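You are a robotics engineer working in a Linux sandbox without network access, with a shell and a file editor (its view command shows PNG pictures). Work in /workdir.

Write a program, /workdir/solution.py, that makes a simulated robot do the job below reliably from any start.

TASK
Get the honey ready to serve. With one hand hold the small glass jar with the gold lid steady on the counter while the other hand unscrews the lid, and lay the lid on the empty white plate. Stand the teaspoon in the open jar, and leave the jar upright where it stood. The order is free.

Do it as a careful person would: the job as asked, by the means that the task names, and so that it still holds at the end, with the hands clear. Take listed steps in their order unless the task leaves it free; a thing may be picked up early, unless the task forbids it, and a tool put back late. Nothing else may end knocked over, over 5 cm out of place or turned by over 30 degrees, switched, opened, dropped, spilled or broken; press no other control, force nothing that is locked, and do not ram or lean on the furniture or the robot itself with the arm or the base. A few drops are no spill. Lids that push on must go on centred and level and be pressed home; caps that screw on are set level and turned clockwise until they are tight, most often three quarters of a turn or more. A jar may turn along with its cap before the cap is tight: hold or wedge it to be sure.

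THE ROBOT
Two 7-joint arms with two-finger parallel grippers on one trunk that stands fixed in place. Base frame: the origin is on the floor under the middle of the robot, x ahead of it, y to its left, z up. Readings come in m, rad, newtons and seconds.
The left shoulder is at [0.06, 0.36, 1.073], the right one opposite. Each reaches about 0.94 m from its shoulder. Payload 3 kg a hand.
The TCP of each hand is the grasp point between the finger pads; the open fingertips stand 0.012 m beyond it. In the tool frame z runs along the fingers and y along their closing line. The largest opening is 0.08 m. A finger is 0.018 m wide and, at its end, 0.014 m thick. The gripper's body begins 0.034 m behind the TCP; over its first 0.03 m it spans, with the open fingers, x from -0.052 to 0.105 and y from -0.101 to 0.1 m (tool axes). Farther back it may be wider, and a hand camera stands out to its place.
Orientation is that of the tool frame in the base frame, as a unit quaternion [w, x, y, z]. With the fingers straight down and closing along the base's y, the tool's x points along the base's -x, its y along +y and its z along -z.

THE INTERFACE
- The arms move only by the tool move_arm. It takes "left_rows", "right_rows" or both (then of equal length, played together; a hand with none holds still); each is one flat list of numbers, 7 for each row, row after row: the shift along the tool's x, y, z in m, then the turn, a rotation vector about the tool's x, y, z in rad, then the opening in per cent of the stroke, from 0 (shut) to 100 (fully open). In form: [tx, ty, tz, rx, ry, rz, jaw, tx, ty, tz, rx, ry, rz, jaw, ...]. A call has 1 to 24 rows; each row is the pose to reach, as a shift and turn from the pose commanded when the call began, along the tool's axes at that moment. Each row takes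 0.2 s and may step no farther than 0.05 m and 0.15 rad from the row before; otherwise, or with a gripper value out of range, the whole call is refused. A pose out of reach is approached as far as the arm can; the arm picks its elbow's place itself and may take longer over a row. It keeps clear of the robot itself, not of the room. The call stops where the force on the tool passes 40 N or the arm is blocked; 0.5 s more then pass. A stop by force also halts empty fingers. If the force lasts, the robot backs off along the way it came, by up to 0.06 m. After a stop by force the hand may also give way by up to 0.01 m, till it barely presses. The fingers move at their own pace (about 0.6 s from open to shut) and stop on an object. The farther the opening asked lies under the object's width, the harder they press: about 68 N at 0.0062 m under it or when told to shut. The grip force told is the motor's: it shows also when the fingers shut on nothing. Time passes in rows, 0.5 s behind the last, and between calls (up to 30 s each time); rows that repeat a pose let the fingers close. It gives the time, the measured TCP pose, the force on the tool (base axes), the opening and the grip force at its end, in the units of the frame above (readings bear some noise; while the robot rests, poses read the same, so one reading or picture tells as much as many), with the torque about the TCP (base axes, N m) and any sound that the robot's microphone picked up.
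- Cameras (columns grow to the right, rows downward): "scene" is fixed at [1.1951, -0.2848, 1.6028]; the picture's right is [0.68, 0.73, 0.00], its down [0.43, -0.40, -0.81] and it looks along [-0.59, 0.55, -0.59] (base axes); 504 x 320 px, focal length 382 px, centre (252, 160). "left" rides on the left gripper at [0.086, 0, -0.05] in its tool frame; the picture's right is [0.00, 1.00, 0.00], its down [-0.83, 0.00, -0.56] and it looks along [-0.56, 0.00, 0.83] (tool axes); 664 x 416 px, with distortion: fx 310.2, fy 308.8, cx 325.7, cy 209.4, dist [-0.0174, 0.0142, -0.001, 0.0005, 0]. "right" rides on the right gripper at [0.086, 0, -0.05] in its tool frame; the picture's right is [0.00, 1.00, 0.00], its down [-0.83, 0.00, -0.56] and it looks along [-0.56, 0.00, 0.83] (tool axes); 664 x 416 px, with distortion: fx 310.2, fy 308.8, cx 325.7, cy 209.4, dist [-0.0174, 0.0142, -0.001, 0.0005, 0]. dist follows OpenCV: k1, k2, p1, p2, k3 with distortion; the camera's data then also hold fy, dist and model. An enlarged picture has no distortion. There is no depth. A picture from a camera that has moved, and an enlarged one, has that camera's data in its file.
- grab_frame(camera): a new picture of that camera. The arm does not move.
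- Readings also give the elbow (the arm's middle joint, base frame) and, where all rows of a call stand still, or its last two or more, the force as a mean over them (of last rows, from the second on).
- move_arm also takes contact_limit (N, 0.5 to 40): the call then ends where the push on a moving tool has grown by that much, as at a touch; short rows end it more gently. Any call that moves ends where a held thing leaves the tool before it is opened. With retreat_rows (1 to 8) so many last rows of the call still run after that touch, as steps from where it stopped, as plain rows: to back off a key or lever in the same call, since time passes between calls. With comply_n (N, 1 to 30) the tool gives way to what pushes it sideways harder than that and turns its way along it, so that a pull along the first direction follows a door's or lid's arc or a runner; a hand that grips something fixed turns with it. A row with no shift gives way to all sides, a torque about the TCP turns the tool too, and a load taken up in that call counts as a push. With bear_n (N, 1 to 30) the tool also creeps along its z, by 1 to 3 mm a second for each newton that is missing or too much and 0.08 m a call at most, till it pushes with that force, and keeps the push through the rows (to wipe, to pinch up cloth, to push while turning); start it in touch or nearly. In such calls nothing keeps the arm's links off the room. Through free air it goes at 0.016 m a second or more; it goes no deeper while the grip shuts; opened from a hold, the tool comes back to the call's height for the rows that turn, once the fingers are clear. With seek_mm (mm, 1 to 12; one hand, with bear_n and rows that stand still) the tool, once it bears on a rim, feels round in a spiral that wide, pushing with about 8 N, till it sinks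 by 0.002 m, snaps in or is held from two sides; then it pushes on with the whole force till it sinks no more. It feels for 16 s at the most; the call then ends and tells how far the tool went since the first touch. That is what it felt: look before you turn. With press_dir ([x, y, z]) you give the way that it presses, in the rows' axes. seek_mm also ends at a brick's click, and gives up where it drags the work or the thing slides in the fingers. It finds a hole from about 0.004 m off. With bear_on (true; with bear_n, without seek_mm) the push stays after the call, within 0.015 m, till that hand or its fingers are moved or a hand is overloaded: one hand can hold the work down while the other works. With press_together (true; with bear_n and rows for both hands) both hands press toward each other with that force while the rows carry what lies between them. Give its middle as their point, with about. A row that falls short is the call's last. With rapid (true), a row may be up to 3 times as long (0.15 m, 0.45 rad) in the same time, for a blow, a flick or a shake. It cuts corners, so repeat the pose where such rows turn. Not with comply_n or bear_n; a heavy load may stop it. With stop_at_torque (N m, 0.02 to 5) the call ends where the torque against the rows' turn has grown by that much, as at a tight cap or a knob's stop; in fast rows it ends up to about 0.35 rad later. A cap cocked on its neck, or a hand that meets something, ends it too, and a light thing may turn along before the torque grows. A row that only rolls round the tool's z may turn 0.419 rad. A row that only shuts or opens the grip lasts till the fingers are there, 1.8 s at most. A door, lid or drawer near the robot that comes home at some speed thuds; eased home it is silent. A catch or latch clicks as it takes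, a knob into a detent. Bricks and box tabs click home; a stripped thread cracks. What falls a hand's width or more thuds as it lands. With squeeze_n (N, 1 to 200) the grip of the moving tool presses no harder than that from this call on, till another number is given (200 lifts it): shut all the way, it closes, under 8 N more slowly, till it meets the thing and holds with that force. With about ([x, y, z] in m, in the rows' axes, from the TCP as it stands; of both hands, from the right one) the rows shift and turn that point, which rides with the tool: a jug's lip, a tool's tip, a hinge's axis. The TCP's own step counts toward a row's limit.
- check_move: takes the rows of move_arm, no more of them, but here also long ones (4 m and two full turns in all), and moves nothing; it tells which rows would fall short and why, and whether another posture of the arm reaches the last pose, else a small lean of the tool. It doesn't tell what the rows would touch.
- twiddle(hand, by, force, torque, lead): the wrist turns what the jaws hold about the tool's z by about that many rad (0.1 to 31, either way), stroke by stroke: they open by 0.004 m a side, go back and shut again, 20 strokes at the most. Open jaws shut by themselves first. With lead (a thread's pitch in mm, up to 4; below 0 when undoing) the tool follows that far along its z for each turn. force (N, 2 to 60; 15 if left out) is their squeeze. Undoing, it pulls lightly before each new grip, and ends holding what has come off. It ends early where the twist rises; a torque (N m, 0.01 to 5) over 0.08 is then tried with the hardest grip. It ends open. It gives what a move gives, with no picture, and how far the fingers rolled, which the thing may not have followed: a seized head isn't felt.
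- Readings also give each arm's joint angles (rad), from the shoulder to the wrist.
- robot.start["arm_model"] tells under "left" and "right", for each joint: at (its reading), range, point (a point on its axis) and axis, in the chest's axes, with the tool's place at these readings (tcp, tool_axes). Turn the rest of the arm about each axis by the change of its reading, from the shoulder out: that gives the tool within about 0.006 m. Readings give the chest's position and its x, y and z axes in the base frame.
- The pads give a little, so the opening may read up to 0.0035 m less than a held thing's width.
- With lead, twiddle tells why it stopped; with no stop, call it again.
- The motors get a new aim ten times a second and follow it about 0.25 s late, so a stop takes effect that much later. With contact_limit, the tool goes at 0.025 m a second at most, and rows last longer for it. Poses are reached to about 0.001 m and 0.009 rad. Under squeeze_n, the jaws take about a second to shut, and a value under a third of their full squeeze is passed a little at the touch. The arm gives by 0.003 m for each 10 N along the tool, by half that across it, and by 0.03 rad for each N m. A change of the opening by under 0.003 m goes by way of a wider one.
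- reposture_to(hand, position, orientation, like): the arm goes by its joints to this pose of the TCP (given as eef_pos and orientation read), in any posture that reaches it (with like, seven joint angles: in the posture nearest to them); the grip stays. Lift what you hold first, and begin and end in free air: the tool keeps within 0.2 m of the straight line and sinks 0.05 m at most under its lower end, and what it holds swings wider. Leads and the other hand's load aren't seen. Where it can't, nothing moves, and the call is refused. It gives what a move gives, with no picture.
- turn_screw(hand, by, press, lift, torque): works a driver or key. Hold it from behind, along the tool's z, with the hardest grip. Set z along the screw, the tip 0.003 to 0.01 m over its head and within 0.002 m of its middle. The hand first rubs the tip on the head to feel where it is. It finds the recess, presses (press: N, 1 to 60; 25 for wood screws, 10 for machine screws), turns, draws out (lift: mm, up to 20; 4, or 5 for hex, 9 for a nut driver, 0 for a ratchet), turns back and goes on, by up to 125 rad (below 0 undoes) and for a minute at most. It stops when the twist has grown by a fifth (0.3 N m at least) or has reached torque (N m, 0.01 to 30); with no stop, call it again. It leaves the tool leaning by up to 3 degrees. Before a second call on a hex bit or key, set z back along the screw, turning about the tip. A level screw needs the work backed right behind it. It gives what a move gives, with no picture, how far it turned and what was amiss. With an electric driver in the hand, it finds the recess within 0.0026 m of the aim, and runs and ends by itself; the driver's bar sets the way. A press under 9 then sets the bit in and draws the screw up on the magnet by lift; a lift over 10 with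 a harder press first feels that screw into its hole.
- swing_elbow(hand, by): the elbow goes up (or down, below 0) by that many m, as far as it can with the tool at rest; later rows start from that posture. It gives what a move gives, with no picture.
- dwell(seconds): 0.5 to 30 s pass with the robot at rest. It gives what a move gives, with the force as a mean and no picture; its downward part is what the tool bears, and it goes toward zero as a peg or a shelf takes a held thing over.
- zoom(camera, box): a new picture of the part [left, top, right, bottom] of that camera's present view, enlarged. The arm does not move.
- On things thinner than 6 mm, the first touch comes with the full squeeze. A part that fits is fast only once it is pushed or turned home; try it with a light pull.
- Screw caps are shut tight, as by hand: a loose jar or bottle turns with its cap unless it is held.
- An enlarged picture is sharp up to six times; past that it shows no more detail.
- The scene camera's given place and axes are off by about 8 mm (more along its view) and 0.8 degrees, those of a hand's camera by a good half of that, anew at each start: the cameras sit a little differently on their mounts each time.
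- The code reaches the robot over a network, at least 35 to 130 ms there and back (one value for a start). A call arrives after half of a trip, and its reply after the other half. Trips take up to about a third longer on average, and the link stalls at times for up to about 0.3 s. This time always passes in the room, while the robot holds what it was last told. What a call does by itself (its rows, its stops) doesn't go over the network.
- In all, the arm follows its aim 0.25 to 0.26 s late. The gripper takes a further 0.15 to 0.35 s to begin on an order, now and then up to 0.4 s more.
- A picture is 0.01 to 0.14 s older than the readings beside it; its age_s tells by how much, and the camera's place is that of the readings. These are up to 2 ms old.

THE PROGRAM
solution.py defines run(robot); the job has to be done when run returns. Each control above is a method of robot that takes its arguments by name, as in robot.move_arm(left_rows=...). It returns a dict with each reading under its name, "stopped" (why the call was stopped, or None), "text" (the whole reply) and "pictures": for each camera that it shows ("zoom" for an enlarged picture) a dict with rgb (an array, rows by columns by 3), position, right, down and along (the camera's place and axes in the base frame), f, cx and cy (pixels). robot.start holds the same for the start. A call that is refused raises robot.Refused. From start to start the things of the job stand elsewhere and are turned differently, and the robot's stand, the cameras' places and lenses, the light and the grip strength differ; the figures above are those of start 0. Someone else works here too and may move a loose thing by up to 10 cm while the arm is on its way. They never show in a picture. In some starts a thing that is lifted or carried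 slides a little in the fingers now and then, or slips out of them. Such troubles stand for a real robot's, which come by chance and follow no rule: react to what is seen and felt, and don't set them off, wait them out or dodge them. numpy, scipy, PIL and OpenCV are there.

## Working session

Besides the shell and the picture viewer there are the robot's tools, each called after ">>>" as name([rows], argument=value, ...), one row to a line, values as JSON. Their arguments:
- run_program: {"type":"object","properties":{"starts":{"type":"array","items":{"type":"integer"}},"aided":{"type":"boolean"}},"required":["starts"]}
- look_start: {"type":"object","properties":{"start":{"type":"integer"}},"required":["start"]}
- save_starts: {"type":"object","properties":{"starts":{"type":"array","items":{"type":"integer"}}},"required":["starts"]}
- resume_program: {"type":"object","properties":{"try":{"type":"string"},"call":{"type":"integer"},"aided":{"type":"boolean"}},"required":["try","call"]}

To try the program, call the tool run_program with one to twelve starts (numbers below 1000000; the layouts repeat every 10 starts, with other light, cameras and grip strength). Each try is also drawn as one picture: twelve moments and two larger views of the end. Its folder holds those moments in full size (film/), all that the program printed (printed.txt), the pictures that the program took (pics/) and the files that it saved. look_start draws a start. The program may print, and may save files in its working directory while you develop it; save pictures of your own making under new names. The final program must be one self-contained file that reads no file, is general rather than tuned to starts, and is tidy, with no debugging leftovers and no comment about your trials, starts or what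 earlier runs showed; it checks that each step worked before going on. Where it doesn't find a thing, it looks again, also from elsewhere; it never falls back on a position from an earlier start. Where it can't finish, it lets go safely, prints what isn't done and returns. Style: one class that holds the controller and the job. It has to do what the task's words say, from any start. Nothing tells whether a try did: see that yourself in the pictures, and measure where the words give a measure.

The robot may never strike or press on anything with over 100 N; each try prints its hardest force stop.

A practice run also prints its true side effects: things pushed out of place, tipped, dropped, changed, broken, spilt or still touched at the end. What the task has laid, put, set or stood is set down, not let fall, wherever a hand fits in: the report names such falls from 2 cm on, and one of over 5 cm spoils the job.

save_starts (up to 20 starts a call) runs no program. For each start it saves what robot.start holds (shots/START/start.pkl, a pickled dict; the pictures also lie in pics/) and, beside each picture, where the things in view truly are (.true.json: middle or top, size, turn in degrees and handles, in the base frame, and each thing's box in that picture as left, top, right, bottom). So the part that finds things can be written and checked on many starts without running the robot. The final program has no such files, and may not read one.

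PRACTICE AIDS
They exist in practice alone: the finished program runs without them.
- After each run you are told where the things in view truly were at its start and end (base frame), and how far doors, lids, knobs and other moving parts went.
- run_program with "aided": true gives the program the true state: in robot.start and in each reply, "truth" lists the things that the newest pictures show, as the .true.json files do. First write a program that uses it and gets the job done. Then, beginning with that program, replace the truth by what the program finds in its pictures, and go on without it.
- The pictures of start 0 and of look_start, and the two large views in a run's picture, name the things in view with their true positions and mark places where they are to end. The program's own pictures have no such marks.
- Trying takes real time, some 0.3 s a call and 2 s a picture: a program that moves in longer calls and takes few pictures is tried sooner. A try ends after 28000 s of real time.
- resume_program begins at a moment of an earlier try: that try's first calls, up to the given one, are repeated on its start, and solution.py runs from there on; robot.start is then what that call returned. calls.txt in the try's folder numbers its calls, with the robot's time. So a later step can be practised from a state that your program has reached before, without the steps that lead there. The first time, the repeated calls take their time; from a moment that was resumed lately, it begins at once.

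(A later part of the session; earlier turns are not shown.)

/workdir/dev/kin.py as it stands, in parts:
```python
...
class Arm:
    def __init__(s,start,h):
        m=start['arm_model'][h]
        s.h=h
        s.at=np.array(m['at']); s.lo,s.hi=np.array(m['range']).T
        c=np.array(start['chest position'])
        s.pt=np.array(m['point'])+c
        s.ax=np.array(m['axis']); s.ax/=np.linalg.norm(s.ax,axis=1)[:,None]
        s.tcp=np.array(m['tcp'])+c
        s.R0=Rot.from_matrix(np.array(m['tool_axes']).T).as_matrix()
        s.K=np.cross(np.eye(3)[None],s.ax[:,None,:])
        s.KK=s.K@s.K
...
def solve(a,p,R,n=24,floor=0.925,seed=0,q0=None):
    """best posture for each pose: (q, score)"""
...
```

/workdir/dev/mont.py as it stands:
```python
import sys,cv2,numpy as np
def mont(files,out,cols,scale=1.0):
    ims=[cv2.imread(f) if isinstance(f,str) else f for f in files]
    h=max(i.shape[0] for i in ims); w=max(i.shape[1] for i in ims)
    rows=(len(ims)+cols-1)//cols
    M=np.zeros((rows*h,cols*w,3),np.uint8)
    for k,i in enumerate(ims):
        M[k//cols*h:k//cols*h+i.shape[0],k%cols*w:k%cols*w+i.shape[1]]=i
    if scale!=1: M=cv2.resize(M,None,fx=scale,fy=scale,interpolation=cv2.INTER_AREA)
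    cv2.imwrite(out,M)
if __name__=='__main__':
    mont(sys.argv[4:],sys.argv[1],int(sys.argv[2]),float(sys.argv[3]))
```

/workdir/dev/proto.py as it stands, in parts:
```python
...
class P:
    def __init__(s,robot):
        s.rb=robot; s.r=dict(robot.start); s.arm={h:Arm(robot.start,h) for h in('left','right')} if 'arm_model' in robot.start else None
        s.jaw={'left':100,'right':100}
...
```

View /workdir/dev/m.png

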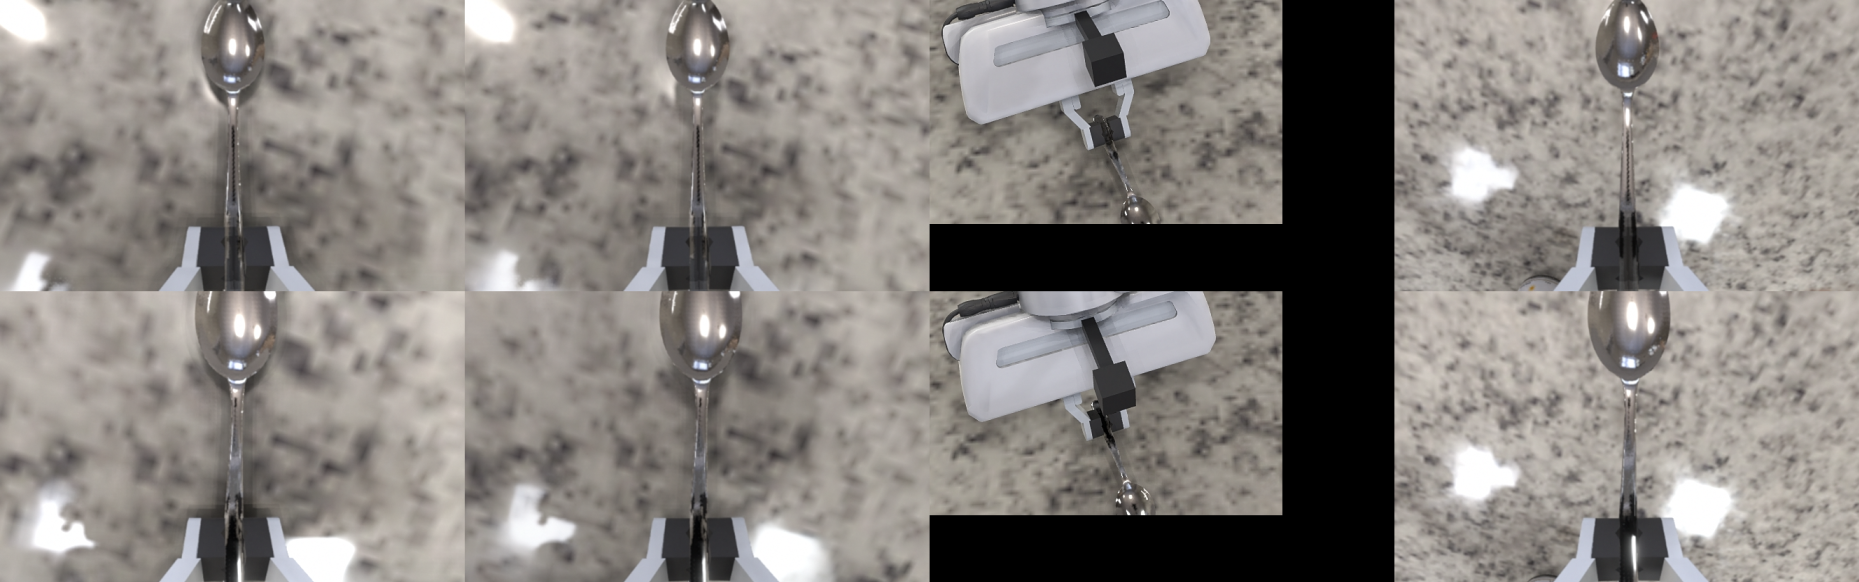

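```bash
cd /workdir; mkdir -p src; cat > src/00_head.py <<'E'
"""Open the honey jar, lay its lid on the plate and stand the teaspoon in the jar."""
import itertools

import cv2
import numpy as np
from scipy.optimize import least_squares
from scipy.spatial.transform import Rotation

HANDS = ("left", "right")
SIDE = {"left": 1, "right": -1}
OTHER = {"left": "right", "right": "left"}
UP = np.array([0.0, 0.0, 1.0])

# Sizes of the things, in m.
JAR_RADIUS, JAR_HEIGHT, JAR_FLOOR, MOUTH_RADIUS = 0.035, 0.096, 0.004, 0.027
LID_RADIUS, LID_HEIGHT, LID_TOP = 0.030, 0.014, 0.099
PLATE_RADIUS, PLATE_HEIGHT, PLATE_WELL = 0.099, 0.020, 0.006
SPOON_LENGTH, SPOON_HEIGHT = 0.140, 0.014

# The gripper as balls in the tool frame: x, y, z, radius.
HAND_BALLS = np.array(
    [(0, y, z, 0.025) for y in (-0.078, -0.04, 0, 0.04, 0.078) for z in (-0.06, -0.085)]
    + [(-0.034, 0, -0.055, 0.019), (0.093, 0, -0.067, 0.021), (0.05, 0, -0.09, 0.02),
       (0, -0.058, -0.122, 0.032), (0, 0.09, -0.1, 0.015)])
OPENING = 0.08
FINGER_TIP, FINGER_HALF_WIDTH, FINGER_THICKNESS = 0.012, 0.009, 0.014
CAMERA_AT, CAMERA_DIP = np.array([0.086, 0.0, -0.05]), 34.0


class Setback(Exception):
    """A step did not work out; it may be tried again after a new look."""


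class HoneyJob:
    """Controller, perception and job of the two-armed robot."""

    def __init__(self, robot):
        self.robot = robot
        self.state = dict(robot.start)
        self.rng = np.random.default_rng(0)
        self.chains = {hand: self.read_chain(hand) for hand in HANDS}
        self.jaw = {hand: OPENING for hand in HANDS}
        self.load = {hand: np.zeros((0, 4)) for hand in HANDS}
        self.counter = 0.925
        self.things = {}
E
cat > src/10_kin.py <<'E'

    # ------------------------------------------------------------ geometry

    @staticmethod
    def heading(azimuth):
        """Level unit vector at that many degrees from the base's x."""
        return np.array([np.cos(np.radians(azimuth)), np.sin(np.radians(azimuth)), 0.0])

    @staticmethod
    def turn(axis, degrees):
        return Rotation.from_rotvec(np.radians(degrees) * np.asarray(axis, float)).as_matrix()

    @classmethod
    def aim(cls, azimuth, pitch, camera_up=True):
        """Tool axes with the fingers along azimuth, pitched down, and closing level."""
        ahead, pitch = cls.heading(azimuth), np.radians(pitch)
        z = np.cos(pitch) * ahead - np.sin(pitch) * UP
        x = (np.sin(pitch) * ahead + np.cos(pitch) * UP) * (1 if camera_up else -1)
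        return np.column_stack([x, np.cross(z, x), z])

    def spot(self, xy, height=0.0):
        """The point that high over the counter."""
        return np.array([xy[0], xy[1], self.counter + height])

    # ---------------------------------------------------------- kinematics

    def read_chain(self, hand):
        model = self.robot.start["arm_model"][hand]
        chest = np.array(self.robot.start["chest position"])
        chest_axes = np.array(self.robot.start["chest axes"])
        axes = np.array(model["axis"]) @ chest_axes
        axes /= np.linalg.norm(axes, axis=1, keepdims=True)
        low, high = np.array(model["range"]).T
        tool = Rotation.from_matrix((np.array(model["tool_axes"]) @ chest_axes).T).as_matrix()
        return {"at": np.array(model["at"]), "low": low, "high": high, "axes": axes, "tool": tool,
                "points": chest + np.array(model["point"]) @ chest_axes,
                "tcp": chest + np.array(model["tcp"]) @ chest_axes,
                "skew": np.cross(np.eye(3)[None], axes[:, None, :])}

    def forward(self, hand, joints):
        """TCP places, tool axes, joint points and joint axes for rows of joint angles."""
        chain = self.chains[hand]
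        change = np.atleast_2d(joints) - chain["at"]
        count = len(change)
        spin, shift = np.broadcast_to(np.eye(3), (count, 3, 3)), np.zeros((count, 3))
        points, axes = np.empty((count, 7, 3)), np.empty((count, 7, 3))
        for j, (point, axis, skew) in enumerate(zip(chain["points"], chain["axes"], chain["skew"])):
            points[:, j], axes[:, j] = spin @ point + shift, spin @ axis
            angle = change[:, j, None, None]
            spin = spin @ (np.eye(3) + np.sin(angle) * skew + (1 - np.cos(angle)) * (skew @ skew))
            shift = points[:, j] - spin @ point
        return spin @ chain["tcp"] + shift, spin @ chain["tool"], points, axes

    def inverse(self, hand, place, tool, joints, steps):
        """Joint angles near the given ones for these poses, and which of them arrive."""
        chain = self.chains[hand]
        for step in range(steps + 1):
            tcp, now, points, axes = self.forward(hand, joints)
            twist = Rotation.from_matrix(tool @ now.transpose(0, 2, 1)).as_rotvec()
            error = np.hstack([place - tcp, 0.25 * twist])
            if step == steps:
                return joints, np.linalg.norm(error, axis=1) < 0.0015
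            jacobian = np.concatenate([np.cross(axes, tcp[:, None] - points), 0.25 * axes], axis=2)
            normal = jacobian.transpose(0, 2, 1) @ jacobian + 2e-4 * np.eye(6)
            change = (jacobian @ np.linalg.solve(normal, error[..., None]))[..., 0]
            change *= np.minimum(1, 0.4 / (np.abs(change).max(axis=1, keepdims=True) + 1e-9))
            joints = np.clip(joints + change, chain["low"] + 0.03, chain["high"] - 0.03)

    def balls(self, hand, joints, jaw=None):
        """Balls round the arm, and round the hand with its load: (centres, radii) of each."""
        tcp, tool, points, axes = self.forward(hand, joints)
        shoulder, elbow, wrist = points[:, 1], points[:, 3], points[:, 5]
        hinge, inward, fingers = axes[:, 3], -SIDE[hand] * axes[:, 5], tool[:, :, 2]
        back = axes[:, 4] * np.sign(np.sum(axes[:, 4] * (elbow - wrist), axis=1))[:, None]
        arm = [((shoulder + elbow) / 2, 0.07), (elbow + 0.06 * hinge, 0.06), (elbow - 0.06 * hinge, 0.06),
               (wrist + 0.28 * back, 0.06), (wrist + 0.21 * back + 0.02 * inward, 0.06),
               (wrist + 0.14 * back + 0.07 * inward, 0.042), (wrist + 0.07 * back + 0.085 * inward, 0.042),
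               (wrist + 0.08 * inward, 0.054), (wrist + 0.03 * inward, 0.056), (wrist - 0.008 * inward, 0.052),
               (tcp - 0.25 * fingers, 0.047), (tcp - 0.2 * fingers, 0.046), (tcp - 0.145 * fingers, 0.046)]
        half = (self.jaw[hand] if jaw is None else jaw) / 2
        local = np.vstack([HAND_BALLS, self.load[hand]]
                          + [[(0, side * (half + 0.007), 0, 0.011), (0, side * (half + 0.012), -0.022, 0.012)]
                             for side in (-1, 1)])
        return ((np.stack([centre for centre, _ in arm], axis=1), np.array([radius for _, radius in arm])),
                (tcp[:, None] + local[:, :3] @ tool.transpose(0, 2, 1), local[:, 3]))

    def whole_arm(self, hand, joints=None):
        """Centres and radii of all balls of an arm in one posture."""
        arm, grip = self.balls(hand, self.joints(hand) if joints is None else joints)
        return np.vstack([arm[0][0], grip[0][0]]), np.concatenate([arm[1], grip[1]])

    @staticmethod
    def gap_to_posts(centres, radii, posts):
        """Least gap of each set of balls to upright cylinders (x, y, radius, top)."""
        if len(posts) == 0:
            return np.ones(len(centres))
        posts = np.array(posts)
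        out = np.linalg.norm(centres[:, :, None, :2] - posts[:, :2], axis=3) - posts[:, 2]
        over = centres[:, :, None, 2] - posts[:, 3]
        return (np.hypot(np.maximum(out, 0), np.maximum(over, 0)) - radii[:, None]).min(axis=(1, 2))

    def clearance(self, hand, joints, touching=(), jaw=None, other=None):
        """Least gaps of the arm's links and of the hand to everything that is known.

        The hand may touch what `touching` names. `other` is the other arm's
        posture if not its present one, or False if it will be out of the way.
        """
        gaps = []
        for (centres, radii), skip in zip(self.balls(hand, joints, jaw), ((), touching)):
            posts = [post for name, thing in self.things.items() if name not in skip for post in thing]
            gap = self.gap_to_posts(centres, radii, posts)
            if "counter" not in skip:
                gap = np.minimum(gap, (centres[..., 2] - radii).min(axis=1) - self.counter)
            if other is not False:
                far, far_radii = self.whole_arm(OTHER[hand], other)
                square = (centres ** 2).sum(axis=2)[..., None] + (far ** 2).sum(axis=1) - 2 * centres @ far.T
                gap = np.minimum(gap, (np.sqrt(np.abs(square)) - radii[:, None] - far_radii).min(axis=(1, 2)))
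            gaps.append(gap)
        return gaps

    def comfort(self, hand, joints, **setting):
        """1 for a posture with room all round, below 0 for one that must not be taken."""
        chain = self.chains[hand]
        arm_gap, hand_gap = self.clearance(hand, joints, **setting)
        to_limit = np.minimum(joints - chain["low"], chain["high"] - joints).min(axis=1)
        return np.minimum.reduce([(arm_gap - 0.015) / 0.03, (hand_gap - 0.003) / 0.015, (to_limit - 0.08) / 0.3,
                                  (joints[:, 3] - 0.55) / 0.35, np.ones(len(joints))])

    def rate(self, hand, paths, start=None, seeds=14, **setting):
        """Follow each path (equally many poses) with the arm, from its best posture or from `start`.

        Gives each path's least comfort and its joint angles at every pose.
        """
        chain = self.chains[hand]
        places = np.array([[place for place, _ in path] for path in paths])
        tools = np.array([[tool for _, tool in path] for path in paths])
        if start is None:
            spread = self.rng.uniform(-1, 1, (seeds, 7)) * [0.9, 0.4, 1.1, 0.5, 2.6, 0.9, 2.6]
            start = np.vstack([self.joints(hand), np.array([0.3, 0.2, 0, 1.8, 0, 1.2, -0.7]) + spread])
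        start = np.clip(np.atleast_2d(start), chain["low"], chain["high"])
        which, joints = np.repeat(np.arange(len(paths)), len(start)), np.tile(start, (len(paths), 1))
        least, trail = np.ones(len(which)), np.zeros((len(which), 0, 7))
        for k in range(places.shape[1]):
            if len(which):
                after, arrived = self.inverse(hand, places[which, k], tools[which, k], joints, 12 if k else 36)
                least = np.minimum(least, self.comfort(hand, after, **setting))
                keep = arrived & (least > 0) & ((k == 0) | (np.abs(after - joints).max(axis=1) < 1.0))
                trail = np.concatenate([trail, after[:, None]], axis=1)[keep]
                which, joints, least = which[keep], after[keep], least[keep]
        scores, postures = np.full(len(paths), -1.0), np.zeros((len(paths), places.shape[1], 7))
        if len(which):
            elbow_high = self.forward(hand, trail[:, 0])[2][:, 3, 2] - chain["points"][1, 2]
            liking = (least + 0.5 * elbow_high - 0.04 * np.abs(trail[:, 0, 2])
                      - 0.015 * np.abs(trail[:, -1] - self.joints(hand)).sum(axis=1))
            for n in np.argsort(liking):
                scores[which[n]], postures[which[n]] = least[n], trail[n]
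        return scores, postures

    def choose(self, hand, paths, merit=0.0, **setting):
        """Index and joint angles of the best path, or None."""
        scores, postures = self.rate(hand, paths, **setting)
        if scores.max() <= 0:
            return None
        best = int(np.argmax(np.where(scores > 0, scores + merit, -np.inf)))
        return best, postures[best]
E
cat > src/20_motion.py <<'E'

    # -------------------------------------------------------------- motion

    def call(self, control, **arguments):
        reply = getattr(self.robot, control)(**arguments)
        self.state.update(reply)
        return reply

    def joints(self, hand):
        return np.array(self.state[hand + "_joint angles"])

    def pose(self, hand):
        w, x, y, z = self.state[hand + "_orientation"]
        return np.array(self.state[hand + "_eef_pos"]), Rotation.from_quat([x, y, z, w]).as_matrix()

    def width(self, hand):
        return self.state[hand + "_gripper_width"]

    @staticmethod
    def between(first, last, step=0.04, turn=0.12):
        """Evenly spaced poses after the first up to the last."""
        twist = Rotation.from_matrix(first[1].T @ last[1]).as_rotvec()
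        count = int(max(1, np.ceil(np.linalg.norm(last[0] - first[0]) / step), np.ceil(np.linalg.norm(twist) / turn)))
        return [(first[0] + part * (last[0] - first[0]), first[1] @ Rotation.from_rotvec(part * twist).as_matrix())
                for part in np.arange(1, count + 1) / count]

    def play(self, hand, poses, **options):
        """Run through closely spaced poses; gives why the robot stopped early, or None."""
        place, tool = self.pose(hand)
        for first in range(0, len(poses), 24):
            batch = poses[first:first + 24]
            rows = [float(value) for to, axes in batch
                    for value in (*(tool.T @ (to - place)), *Rotation.from_matrix(tool.T @ axes).as_rotvec(),
                                  100 * self.jaw[hand] / OPENING)]
            stopped = self.call("move_arm", **{hand + "_rows": rows}, **options)["stopped"]
            if stopped:
                return stopped
            place, tool = batch[-1]
        return None

    def move(self, hand, place, tool=None, step=0.03, turn=0.12, **options):
        """Straight line to a pose; gives why the robot stopped early, or None."""
        now = self.pose(hand)
        poses = self.between(now, (place, now[1] if tool is None else tool), step, turn)
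        return self.play(hand, poses + poses[-1:], **options)

    def shift(self, hand, by, **options):
        return self.move(hand, self.pose(hand)[0] + by, **options)

    def set_jaw(self, hand, opening, squeeze=200):
        """Open or shut the fingers in place; gives the width they end at."""
        self.jaw[hand] = opening
        self.play(hand, [self.pose(hand)] * 4, squeeze_n=squeeze)
        return self.width(hand)

    def route(self, hand, goal, boldness):
        """Postures that lead to the goal with room to spare, or None."""
        chain, start = self.chains[hand], self.joints(hand)
        vias = start + self.rng.uniform(0.1, 0.9, (160, 2, 1)).cumsum(axis=1) / 1.5 * (goal - start)
        vias += self.rng.normal(0, boldness, (160, 1, 7)) * self.rng.uniform(0.2, 1, (160, 1, 1))
        vias[:, :, 1] -= self.rng.uniform(0, 0.6, (160, 1))
        vias[0] = [start + (goal - start) / 3, goal - (goal - start) / 3]
        vias = np.clip(vias, chain["low"] + 0.06, chain["high"] - 0.06)
        corners = np.concatenate([np.tile(start, (160, 1, 1)), vias, np.tile(goal, (160, 1, 1))], axis=1)
        legs = np.diff(corners, axis=1)
        samples = corners[:, :-1, None] + np.linspace(0.1, 1, 10)[:, None] * legs[:, :, None]
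        from_ends = [np.abs(samples - end).max(axis=3).reshape(160, -1) for end in (start, goal)]
        at_ends = np.minimum(*self.clearance(hand, np.array([start, goal])))
        wanted = np.minimum.reduce([gap - 0.004 + 0.04 * far for gap, far in zip(at_ends, from_ends)]).clip(None, 0.05)
        lengths = np.linalg.norm(legs * [1.5, 1.5, 1.2, 1.2, 0.8, 0.8, 0.4], axis=2).sum(axis=1)
        for group in np.split(np.argsort(lengths), [1, 20, 60]):
            gaps = np.minimum(*self.clearance(hand, samples[group].reshape(-1, 7))).reshape(len(group), -1)
            for n in group[(gaps >= wanted[group]).all(axis=1)]:
                return corners[n, [0, 3]] if n == 0 else corners[n]
        return None

    def travel(self, hand, goal):
        """Go through free air to a posture, by the joints."""
        for boldness in (0.2, 0.4, 0.4, 0.7, 0.7, 1.0):
            corners = self.route(hand, goal, boldness)
            if corners is None:
                continue
            try:
                for first, last in zip(corners, corners[1:]):
                    count = int(np.ceil(np.abs((last - first) * [1, 1, 1, 1, 0.7, 0.7, 0.4]).max() / 0.7 + 1e-6))
                    for joints in np.linspace(first, last, count + 1)[1:]:
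                        self.reposture(hand, joints)
                return
            except self.robot.Refused:
                continue
        raise Setback(f"no free way for the {hand} arm")

    def reposture(self, hand, joints):
        place, tool, _, _ = self.forward(hand, joints)
        x, y, z, w = Rotation.from_matrix(tool[0]).as_quat().tolist()
        reply = self.call("reposture_to", hand=hand, position=place[0].tolist(), orientation=[w, x, y, z],
                          like=joints.tolist())
        if reply["stopped"]:
            raise Setback(f"the {hand} arm was stopped on its way: {reply['stopped']}")

    def go_to_best(self, hand, poses, merit=0.0):
        """Travel to the best of several poses in free air; gives its index."""
        choice = self.choose(hand, [[pose] for pose in poses], merit)
        if choice is None:
            raise Setback(f"the {hand} arm reaches none of the wanted poses")
        self.travel(hand, choice[1][0])
        return choice[0]

    def park(self, hand):
        """Take an arm up and out of the other's way."""
        place = self.spot((0.42, 0.42 * SIDE[hand]), 0.34)
        if np.linalg.norm(self.pose(hand)[0] - place) > 0.02:
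            self.go_to_best(hand, [(place, self.aim(0, 90, camera_up=False))])
E
cat > dev/build.sh <<'E'
#!/bin/bash
cd /workdir; cat src/*.py > dev/main.py
E
chmod +x dev/build.sh; dev/build.sh
cat > solution.py <<'E'
import sys,pickle,time; sys.path.insert(0,'/workdir/dev')
from main import *
def run(robot):
    j=HoneyJob(robot); shots=[]
    def snap(cam,pic=None):
        pic=pic or j.call('grab_frame',camera=cam)['pictures'][cam]
        shots.append((cam,pic,{k:v for k,v in j.state.items() if k.startswith(('left','right'))}))
    for c in ('left','right','scene'): snap(c,robot.start['pictures'][c])
    j.things={'all':[(0.8,0,0.6,1.05)]}
    for h in HANDS:
        s=SIDE[h]
        j.park(OTHER[h])
        for xy,az,pitch,up in (((0.62,0.42),30,80,False),((0.70,0.36),-70,90,False),((0.66,0.14),-75,56,True)):
            t=time.time()
            j.go_to_best(h,[(j.spot((xy[0],xy[1]*s),0.31),j.aim(az*s,pitch,up))])
            j.call('dwell',seconds=0.5)
            print(h,j.state[h+'_eef_pos'],j.joints(h),round(time.time()-t,1))
            snap(h)
    snap('scene')
    pickle.dump((shots,{k:v for k,v in robot.start.items()}),open('survey.pkl','wb'))
E
```

```text
(no output)
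```

>>> run_program(starts=[0,1], aided=true)

```text
start 0: the program ran to its end; ended at 39 s after 28 calls; force stops 0; side effects: none; picture: runs/010_start0/film.png
truly, at the start (base frame, m): honey jar middle [0.588, 0.189, 0.973], turned 48.0 degrees; side plate middle [0.951, 0.407, 0.935], turned -27.0 degrees; teaspoon middle [0.651, 0.026, 0.932], turned 31.0 degrees; honey jar top [0.588, 0.189, 0.929], turned 48.0 degrees; lid middle [0.588, 0.189, 1.017], turned 48.0 degrees
truly, at the end (base frame, m): honey jar middle [0.588, 0.189, 0.973], turned 48.0 degrees; side plate middle [0.951, 0.407, 0.935], turned -27.0 degrees; teaspoon middle [0.651, 0.026, 0.932], turned 31.0 degrees; honey jar top [0.588, 0.189, 0.929], turned 48.0 degrees; lid middle [0.588, 0.189, 1.017], turned 48.0 degrees
truly, parts that move: middle unit top drawer slides from 0 (shut) to 480 (open) mm: 0 at the start, 0 to 0 on the way, 0 at the end
left [0.62, 0.4202, 1.235] [-0.028 -0.094 -0.052  1.799 -0.086  1.281  0.461] 1.8
left [0.7002, 0.3597, 1.235] [-0.033  0.293  0.042  1.257 -0.012  1.593 -1.213] 2.7
left [0.6598, 0.1401, 1.2345] [ 1.478  0.569 -1.641  1.639  1.155  1.513  1.618] 5.5
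right [0.6207, -0.4195, 1.235] [-0.208 -0.094  0.12   1.799 -0.066  1.278  0.449] 2.3
right [0.7004, -0.36, 1.2349] [-0.072  0.291  0.091  1.26  -0.026  1.59  -1.208] 3.7
right [0.66, -0.1403, 1.2349] [ 1.264  1.18  -2.023  1.625  1.77   2.051  1.573] 6.1

start 1: the program ran to its end; ended at 38 s after 28 calls; force stops 0; side effects: none; picture: runs/010_start1/film.png
truly, at the start (base frame, m): honey jar middle [0.809, 0.253, 0.973], turned 37.0 degrees; side plate middle [0.624, 0.606, 0.935], turned 5.0 degrees; teaspoon middle [0.568, -0.114, 0.932], turned -130.0 degrees; honey jar top [0.809, 0.253, 0.929], turned 37.0 degrees; lid middle [0.809, 0.253, 1.017], turned 37.0 degrees
truly, at the end (base frame, m): honey jar middle [0.809, 0.253, 0.973], turned 37.0 degrees; side plate middle [0.624, 0.606, 0.935], turned 5.0 degrees; teaspoon middle [0.568, -0.114, 0.932], turned -130.0 degrees
left [0.6197, 0.4203, 1.2348] [-0.063 -0.098 -0.019  1.805 -0.079  1.276  0.457] 1.7
left [0.7, 0.3602, 1.2346] [-0.059  0.29   0.075  1.264 -0.023  1.588 -1.21 ] 2.9
left [0.66, 0.1399, 1.235] [ 1.48   0.559 -1.635  1.641  1.15   1.503  1.618] 5.5
right [0.6204, -0.42, 1.2349] [-0.206 -0.094  0.117  1.798 -0.063  1.281  0.447] 2.7
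right [0.7003, -0.3602, 1.2349] [-0.073  0.29   0.094  1.264 -0.028  1.587 -1.21 ] 2.7
right [0.6599, -0.1399, 1.2355] [ 1.267  1.178 -2.021  1.627  1.77   2.046  1.576] 6.1
```

```bash
cd /workdir; D=$(ls -d runs/* | tail -1); python3 dev/mont.py dev/m.png 3 0.8 $(ls $D/pics/*.png | tail -n +4)
```

```text
(no output)
```

View /workdir/dev/m.png

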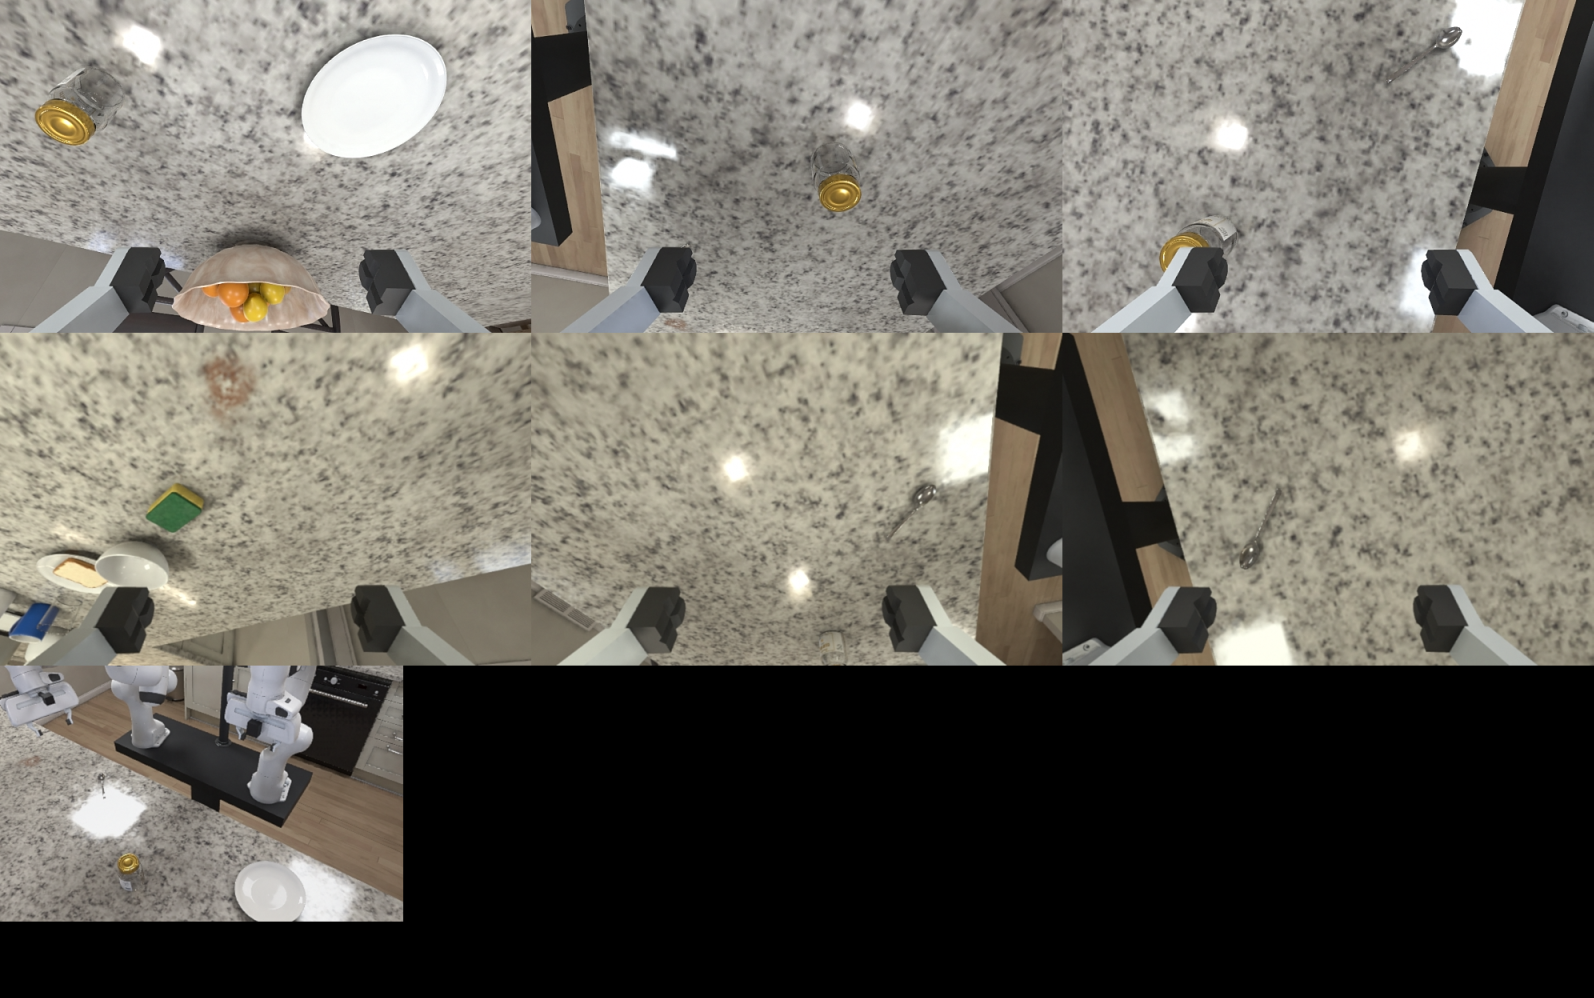

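```bash
cd /workdir; python3 - <<'E'
s=open('solution.py').read()
s=s.replace("(((0.62,0.42),30,80,False),((0.70,0.36),-70,90,False),((0.66,0.14),-75,56,True))","(((0.62,0.36),-70,90,False),((0.55,0.27),80,56,True),((0.78,0.14),10,56,True),((0.52,0.07),10,56,True))")
open('solution.py','w').write(s)
s=open('src/10_kin.py').read()
s=s.replace("(to_limit - 0.08) / 0.3","(to_limit - 0.08) / 0.2").replace("- 0.04 * np.abs(trail[:, 0, 2])","- 0.1 * trail[:, 0, 2] ** 2")
open('src/10_kin.py','w').write(s)
E
dev/build.sh
```

```text
(no output)
```

>>> run_program(starts=[0,1,2,3,4,5,6,7,8,9], aided=true)

```text
start 0: the program ran to its end; ended at 37 s after 30 calls; force stops 0; side effects: none; picture: runs/011_start0/film.png
truly, at the start (base frame, m): honey jar middle [0.588, 0.189, 0.973], turned 48.0 degrees; side plate middle [0.951, 0.407, 0.935], turned -27.0 degrees; teaspoon middle [0.651, 0.026, 0.932], turned 31.0 degrees; honey jar top [0.588, 0.189, 0.929], turned 48.0 degrees; lid middle [0.588, 0.189, 1.017], turned 48.0 degrees
truly, at the end (base frame, m): honey jar middle [0.588, 0.189, 0.973], turned 48.0 degrees; side plate middle [0.951, 0.407, 0.935], turned -27.0 degrees; teaspoon middle [0.651, 0.026, 0.932], turned 31.0 degrees; honey jar top [0.588, 0.189, 0.929], turned 48.0 degrees; lid middle [0.588, 0.189, 1.017], turned 48.0 degrees
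left [0.62, 0.3603, 1.2351] [ 0.061  0.002 -0.065  1.644  0.005  1.496 -1.222] 3.0
left [0.55, 0.2698, 1.2349] [ 0.241 -0.159  0.154  1.885 -0.55   1.553 -1.307] 1.9
left [0.7798, 0.1404, 1.2351] [ 0.195  0.344  0.192  1.375 -0.438  0.944 -2.435] 3.5
left [0.5204, 0.07, 1.2351] [ 0.459 -0.29   0.192  2.112 -0.461  0.948 -2.112] 3.3
right [0.6195, -0.3604, 1.2355] [-0.019  0.002  0.017  1.642 -0.002  1.499 -1.223] 3.2
right [0.5498, -0.2704, 1.2349] [ 0.356 -0.155  0.049  1.881 -0.569  1.566 -1.293] 2.1
right [0.7795, -0.1402, 1.2349] [ 0.281  0.339  0.084  1.381 -0.393  0.934 -2.459] 3.3
right [0.5207, -0.0705, 1.2348] [ 0.421 -0.291  0.222  2.114 -0.45   0.941 -2.119] 3.2

start 1: the program ran to its end; ended at 38 s after 30 calls; force stops 0; side effects: none; picture: runs/011_start1/film.png
truly, at the start (base frame, m): honey jar middle [0.809, 0.253, 0.973], turned 37.0 degrees; side plate middle [0.624, 0.606, 0.935], turned 5.0 degrees; teaspoon middle [0.568, -0.114, 0.932], turned -130.0 degrees; honey jar top [0.809, 0.253, 0.929], turned 37.0 degrees; lid middle [0.809, 0.253, 1.017], turned 37.0 degrees
truly, at the end (base frame, m): honey jar middle [0.809, 0.253, 0.973], turned 37.0 degrees; side plate middle [0.624, 0.606, 0.935], turned 5.0 degrees; teaspoon middle [0.568, -0.114, 0.932], turned -130.0 degrees; honey jar top [0.809, 0.253, 0.929], turned 37.0 degrees
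left [0.6197, 0.36, 1.2351] [ 0.072  0.    -0.07   1.648 -0.003  1.494 -1.218] 3.1
left [0.55, 0.27, 1.2351] [ 0.248 -0.157  0.147  1.881 -0.553  1.559 -1.309] 2.4
left [0.7799, 0.1399, 1.235] [ 0.202  0.342  0.183  1.379 -0.443  0.941 -2.431] 3.5
left [0.5199, 0.0698, 1.2352] [ 0.457 -0.29   0.194  2.11  -0.463  0.949 -2.112] 3.0
right [0.6198, -0.3595, 1.2353] [-0.017  0.002  0.017  1.644  0.     1.499 -1.218] 3.0
right [0.5495, -0.2701, 1.2352] [ 0.328 -0.155  0.073  1.881 -0.564  1.566 -1.295] 1.9
right [0.7793, -0.1403, 1.2352] [ 0.262  0.339  0.108  1.381 -0.408  0.937 -2.447] 2.8
right [0.5204, -0.0697, 1.2352] [ 0.4   -0.293  0.244  2.114 -0.442  0.939 -2.124] 3.4

start 2: the program ran to its end; ended at 35 s after 30 calls; force stops 0; side effects: none; picture: runs/011_start2/film.png
truly, at the start (base frame, m): honey jar middle [0.844, 0.137, 0.973], turned -74.0 degrees; side plate middle [1.112, 0.196, 0.935], turned 111.0 degrees; teaspoon middle [0.677, -0.071, 0.932], turned -54.0 degrees; honey jar top [0.844, 0.137, 0.929], turned -74.0 degrees
truly, at the end (base frame, m): honey jar middle [0.844, 0.137, 0.973], turned -74.0 degrees; side plate middle [1.112, 0.196, 0.935], turned 111.0 degrees; teaspoon middle [0.677, -0.071, 0.932], turned -54.0 degrees; honey jar top [0.844, 0.137, 0.929], turned -74.0 degrees; lid middle [0.844, 0.137, 1.017], turned -74.0 degrees
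left [0.6201, 0.3604, 1.235] [ 0.037  0.003 -0.037  1.641  0.     1.499 -1.222] 3.4
left [0.5498, 0.2699, 1.235] [ 0.215 -0.159  0.178  1.883 -0.552  1.557 -1.306] 1.9
left [0.78, 0.1401, 1.2352] [ 0.175  0.346  0.218  1.375 -0.452  0.946 -2.428] 2.8
left [0.5197, 0.07, 1.2351] [ 0.452 -0.293  0.197  2.115 -0.459  0.941 -2.114] 3.3
right [0.62, -0.3599, 1.2347] [-0.021  0.     0.021  1.648  0.     1.494 -1.222] 3.0
right [0.5501, -0.2695, 1.2351] [ 0.332 -0.154  0.07   1.878 -0.564  1.569 -1.297] 2.2
right [0.7798, -0.1401, 1.2349] [ 0.265  0.34   0.105  1.381 -0.41   0.934 -2.445] 3.4
right [0.5199, -0.0703, 1.2354] [ 0.401 -0.297  0.241  2.115 -0.442  0.939 -2.121] 3.0

start 3: the program ran to its end; ended at 35 s after 30 calls; force stops 0; side effects: none; picture: runs/011_start3/film.png
truly, at the start (base frame, m): honey jar middle [0.602, 0.001, 0.973], turned 156.0 degrees; side plate middle [0.8, 0.338, 0.935], turned 130.0 degrees; teaspoon middle [0.671, -0.314, 0.932], turned -96.0 degrees; honey jar top [0.602, 0.001, 0.929], turned 156.0 degrees; lid middle [0.602, 0.001, 1.017], turned 156.0 degrees
truly, at the end (base frame, m): honey jar middle [0.602, 0.001, 0.973], turned 156.0 degrees; side plate middle [0.8, 0.338, 0.935], turned 130.0 degrees; teaspoon middle [0.671, -0.314, 0.932], turned -96.0 degrees; honey jar top [0.602, 0.001, 0.929], turned 156.0 degrees; lid middle [0.602, 0.001, 1.017], turned 156.0 degrees
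left [0.6198, 0.3604, 1.2348] [ 0.086  0.002 -0.086  1.644  0.     1.499 -1.218] 2.7
left [0.5503, 0.27, 1.2353] [ 0.264 -0.154  0.133  1.878 -0.555  1.564 -1.304] 1.9
left [0.7802, 0.1403, 1.2346] [ 0.209  0.342  0.171  1.382 -0.431  0.934 -2.438] 3.1
left [0.52, 0.0702, 1.2346] [ 0.469 -0.293  0.18   2.117 -0.461  0.941 -2.11 ] 3.2
right [0.6204, -0.3596, 1.235] [-0.014  0.     0.017  1.648 -0.003  1.492 -1.216] 2.7
right [0.5498, -0.27, 1.2353] [ 0.346 -0.155  0.058  1.881 -0.564  1.564 -1.293] 1.9
right [0.7802, -0.1398, 1.2351] [ 0.272  0.34   0.094  1.381 -0.394  0.929 -2.457] 3.1
right [0.52, -0.0703, 1.2349] [ 0.412 -0.297  0.229  2.117 -0.44   0.935 -2.126] 3.1

start 4: the program ran to its end; ended at 34 s after 30 calls; force stops 0; side effects: none; picture: runs/011_start4/film.png
truly, at the start (base frame, m): honey jar middle [0.575, -0.026, 0.973], turned 122.0 degrees; side plate middle [0.888, 0.338, 0.935], turned -109.0 degrees; teaspoon middle [0.869, -0.034, 0.932], turned 19.0 degrees; honey jar top [0.575, -0.026, 0.929], turned 122.0 degrees; lid middle [0.575, -0.026, 1.017], turned 122.0 degrees
truly, at the end (base frame, m): honey jar middle [0.575, -0.026, 0.973], turned 122.0 degrees; side plate middle [0.888, 0.338, 0.935], turned -109.0 degrees; teaspoon middle [0.869, -0.034, 0.932], turned 19.0 degrees; honey jar top [0.575, -0.026, 0.929], turned 122.0 degrees; lid middle [0.575, -0.026, 1.017], turned 122.0 degrees
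left [0.6198, 0.3599, 1.2347] [ 0.136  0.002 -0.136  1.646  0.003  1.497 -1.222] 3.2
left [0.5499, 0.2699, 1.2344] [ 0.314 -0.154  0.087  1.881 -0.562  1.564 -1.297] 1.9
left [0.7799, 0.1403, 1.2351] [ 0.305  0.339  0.054  1.382 -0.384  0.929 -2.457] 2.7
left [0.5204, 0.07, 1.2347] [ 0.452 -0.293  0.195  2.115 -0.456  0.941 -2.115] 2.9
right [0.6194, -0.3602, 1.2346] [-0.01  -0.003  0.012  1.653 -0.002  1.489 -1.218] 2.9
right [0.5506, -0.2701, 1.235] [ 0.318 -0.154  0.084  1.878 -0.562  1.566 -1.297] 2.0
right [0.7798, -0.1394, 1.2352] [ 0.253  0.34   0.12   1.381 -0.41   0.934 -2.449] 3.2
right [0.5204, -0.0701, 1.2351] [ 0.387 -0.297  0.251  2.117 -0.433  0.934 -2.131] 3.6

start 5: the program ran to its end; ended at 37 s after 30 calls; force stops 0; side effects: none; picture: runs/011_start5/film.png
truly, at the start (base frame, m): honey jar middle [0.611, 0.183, 0.973], turned 85.0 degrees; side plate middle [0.754, 0.49, 0.935], turned -42.0 degrees; teaspoon middle [0.589, -0.058, 0.932], turned -158.0 degrees; honey jar top [0.611, 0.183, 0.929], turned 85.0 degrees; lid middle [0.611, 0.183, 1.017], turned 85.0 degrees
truly, at the end (base frame, m): honey jar middle [0.611, 0.183, 0.973], turned 85.0 degrees; side plate middle [0.754, 0.49, 0.935], turned -42.0 degrees; teaspoon middle [0.589, -0.058, 0.932], turned -158.0 degrees; honey jar top [0.611, 0.183, 0.929], turned 85.0 degrees; lid middle [0.611, 0.183, 1.017], turned 85.0 degrees
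left [0.6201, 0.36, 1.2352] [ 0.08   0.003 -0.08   1.641 -0.002  1.499 -1.216] 2.8
left [0.5504, 0.2703, 1.2352] [ 0.258 -0.154  0.138  1.88  -0.557  1.562 -1.302] 1.9
left [0.7803, 0.1398, 1.2346] [ 0.209  0.344  0.176  1.377 -0.433  0.941 -2.438] 2.9
left [0.5196, 0.0697, 1.2349] [ 0.454 -0.293  0.195  2.117 -0.466  0.942 -2.108] 3.3
right [0.6208, -0.359, 1.2348] [-0.021  0.005  0.021  1.639  0.003  1.499 -1.222] 2.9
right [0.5501, -0.2702, 1.2347] [ 0.342 -0.154  0.061  1.88  -0.562  1.566 -1.299] 2.4
right [0.78, -0.1398, 1.2349] [ 0.274  0.342  0.096  1.377 -0.403  0.935 -2.447] 3.1
right [0.5205, -0.0704, 1.2347] [ 0.41  -0.295  0.23   2.117 -0.443  0.934 -2.126] 3.9

start 6: the program ran to its end; ended at 33 s after 30 calls; force stops 0; side effects: none; picture: runs/011_start6/film.png
truly, at the start (base frame, m): honey jar middle [0.57, -0.165, 0.973], turned -2.0 degrees; side plate middle [0.635, 0.213, 0.935], turned -86.0 degrees; teaspoon middle [0.76, -0.077, 0.932], turned 127.0 degrees; honey jar top [0.57, -0.165, 0.929], turned -2.0 degrees; lid middle [0.57, -0.165, 1.017], turned -2.0 degrees
truly, at the end (base frame, m): honey jar middle [0.57, -0.165, 0.973], turned -2.0 degrees; side plate middle [0.635, 0.213, 0.935], turned -86.0 degrees; teaspoon middle [0.76, -0.077, 0.932], turned 127.0 degrees; lid middle [0.57, -0.165, 1.017], turned -2.0 degrees
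left [0.6197, 0.36, 1.2349] [ 0.129  0.    -0.129  1.646  0.002  1.496 -1.223] 2.7
left [0.5501, 0.2704, 1.2351] [ 0.307 -0.154  0.094  1.88  -0.567  1.566 -1.295] 2.0
left [0.7799, 0.1405, 1.2351] [ 0.304  0.337  0.054  1.386 -0.382  0.925 -2.461] 2.9
left [0.52, 0.0701, 1.2348] [ 0.452 -0.291  0.197  2.115 -0.457  0.942 -2.112] 3.1
right [0.62, -0.3602, 1.2349] [-0.012  0.     0.01   1.649  0.003  1.491 -1.222] 2.7
right [0.5501, -0.2703, 1.2352] [ 0.339 -0.154  0.065  1.878 -0.569  1.569 -1.299] 1.8
right [0.7799, -0.14, 1.2351] [ 0.267  0.34   0.101  1.379 -0.4    0.934 -2.452] 3.2
right [0.5201, -0.0704, 1.2355] [ 0.405 -0.297  0.236  2.115 -0.442  0.937 -2.124] 2.8

start 7: the program ran to its end; ended at 34 s after 30 calls; force stops 0; side effects: none; picture: runs/011_start7/film.png
truly, at the start (base frame, m): honey jar middle [0.615, 0.0, 0.973], turned 155.0 degrees; side plate middle [0.786, 0.384, 0.935], turned -151.0 degrees; teaspoon middle [0.801, -0.024, 0.932], turned -19.0 degrees; honey jar top [0.615, 0.0, 0.929], turned 155.0 degrees; lid middle [0.615, 0.0, 1.017], turned 155.0 degrees
truly, at the end (base frame, m): honey jar middle [0.615, 0.0, 0.973], turned 155.0 degrees; side plate middle [0.786, 0.384, 0.935], turned -151.0 degrees; teaspoon middle [0.801, -0.024, 0.932], turned -19.0 degrees; lid middle [0.615, 0.0, 1.017], turned 155.0 degrees
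left [0.6198, 0.36, 1.2352] [ 0.033  0.002 -0.035  1.644  0.003  1.497 -1.222] 2.6
left [0.5504, 0.27, 1.2352] [ 0.211 -0.157  0.18   1.881 -0.552  1.555 -1.306] 2.0
left [0.7802, 0.14, 1.2349] [ 0.173  0.346  0.222  1.377 -0.456  0.942 -2.426] 2.9
left [0.52, 0.0697, 1.2349] [ 0.459 -0.29   0.192  2.112 -0.466  0.948 -2.112] 2.8
right [0.62, -0.3598, 1.2353] [-0.017  0.003  0.017  1.642  0.     1.499 -1.222] 2.8
right [0.5497, -0.2701, 1.2354] [ 0.349 -0.155  0.056  1.881 -0.569  1.567 -1.297] 1.7
right [0.7802, -0.1401, 1.2351] [ 0.276  0.34   0.091  1.379 -0.396  0.932 -2.459] 2.5
right [0.5199, -0.0694, 1.235] [ 0.415 -0.295  0.23   2.117 -0.449  0.935 -2.122] 2.6

start 8: the program ran to its end; ended at 36 s after 30 calls; force stops 0; side effects: none; picture: runs/011_start8/film.png
truly, at the start (base frame, m): honey jar middle [0.732, 0.244, 0.973], turned -15.0 degrees; side plate middle [0.479, 0.44, 0.935], turned 63.0 degrees; teaspoon middle [0.472, -0.275, 0.932], turned 116.0 degrees; honey jar top [0.732, 0.244, 0.929], turned -15.0 degrees; lid middle [0.732, 0.244, 1.017], turned -15.0 degrees
truly, at the end (base frame, m): honey jar middle [0.732, 0.244, 0.973], turned -15.0 degrees; side plate middle [0.479, 0.44, 0.935], turned 63.0 degrees; teaspoon middle [0.472, -0.275, 0.932], turned 116.0 degrees; honey jar top [0.732, 0.244, 0.929], turned -15.0 degrees; lid middle [0.732, 0.244, 1.017], turned -15.0 degrees
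left [0.6202, 0.3604, 1.235] [ 0.038  0.005 -0.04   1.639  0.     1.503 -1.222] 3.0
left [0.5495, 0.2703, 1.2348] [ 0.216 -0.159  0.175  1.883 -0.548  1.557 -1.309] 2.1
left [0.7798, 0.1403, 1.2352] [ 0.175  0.344  0.216  1.381 -0.45   0.939 -2.431] 2.7
left [0.5199, 0.0703, 1.2348] [ 0.456 -0.295  0.192  2.119 -0.463  0.937 -2.11 ] 3.0
right [0.6193, -0.3608, 1.2352] [-0.021  0.002  0.021  1.644 -0.002  1.499 -1.223] 3.4
right [0.55, -0.2706, 1.2352] [ 0.318 -0.154  0.084  1.878 -0.564  1.567 -1.302] 2.1
right [0.7798, -0.1402, 1.2348] [ 0.251  0.34   0.12   1.379 -0.408  0.937 -2.449] 3.1
right [0.5198, -0.0697, 1.2346] [ 0.391 -0.295  0.25   2.115 -0.435  0.939 -2.133] 3.3

start 9: the program ran to its end; ended at 34 s after 30 calls; force stops 0; side effects: none; picture: runs/011_start9/film.png
truly, at the start (base frame, m): honey jar middle [0.925, 0.08, 0.973], turned 115.0 degrees; side plate middle [0.871, 0.436, 0.935], turned 157.0 degrees; teaspoon middle [0.723, 0.094, 0.932], turned -73.0 degrees; honey jar top [0.925, 0.08, 0.929], turned 115.0 degrees
truly, at the end (base frame, m): honey jar middle [0.925, 0.08, 0.973], turned 115.0 degrees; side plate middle [0.871, 0.436, 0.935], turned 157.0 degrees; teaspoon middle [0.723, 0.094, 0.932], turned -73.0 degrees; honey jar top [0.925, 0.08, 0.929], turned 115.0 degrees
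left [0.6201, 0.3602, 1.2352] [ 0.084  0.003 -0.086  1.641  0.002  1.499 -1.222] 2.3
left [0.5502, 0.2702, 1.2351] [ 0.262 -0.155  0.134  1.88  -0.555  1.562 -1.306] 1.9
left [0.7798, 0.1403, 1.235] [ 0.213  0.344  0.171  1.375 -0.431  0.946 -2.435] 2.6
left [0.52, 0.07, 1.2348] [ 0.461 -0.291  0.19   2.114 -0.466  0.946 -2.108] 2.8
right [0.6204, -0.36, 1.235] [-0.031  0.003  0.033  1.642 -0.002  1.496 -1.223] 2.7
right [0.55, -0.2707, 1.235] [ 0.339 -0.152  0.063  1.878 -0.565  1.569 -1.297] 2.1
right [0.78, -0.1398, 1.235] [ 0.271  0.34   0.099  1.381 -0.403  0.932 -2.45 ] 2.8
right [0.5199, -0.0697, 1.2353] [ 0.408 -0.295  0.236  2.115 -0.447  0.939 -2.119] 2.9
```

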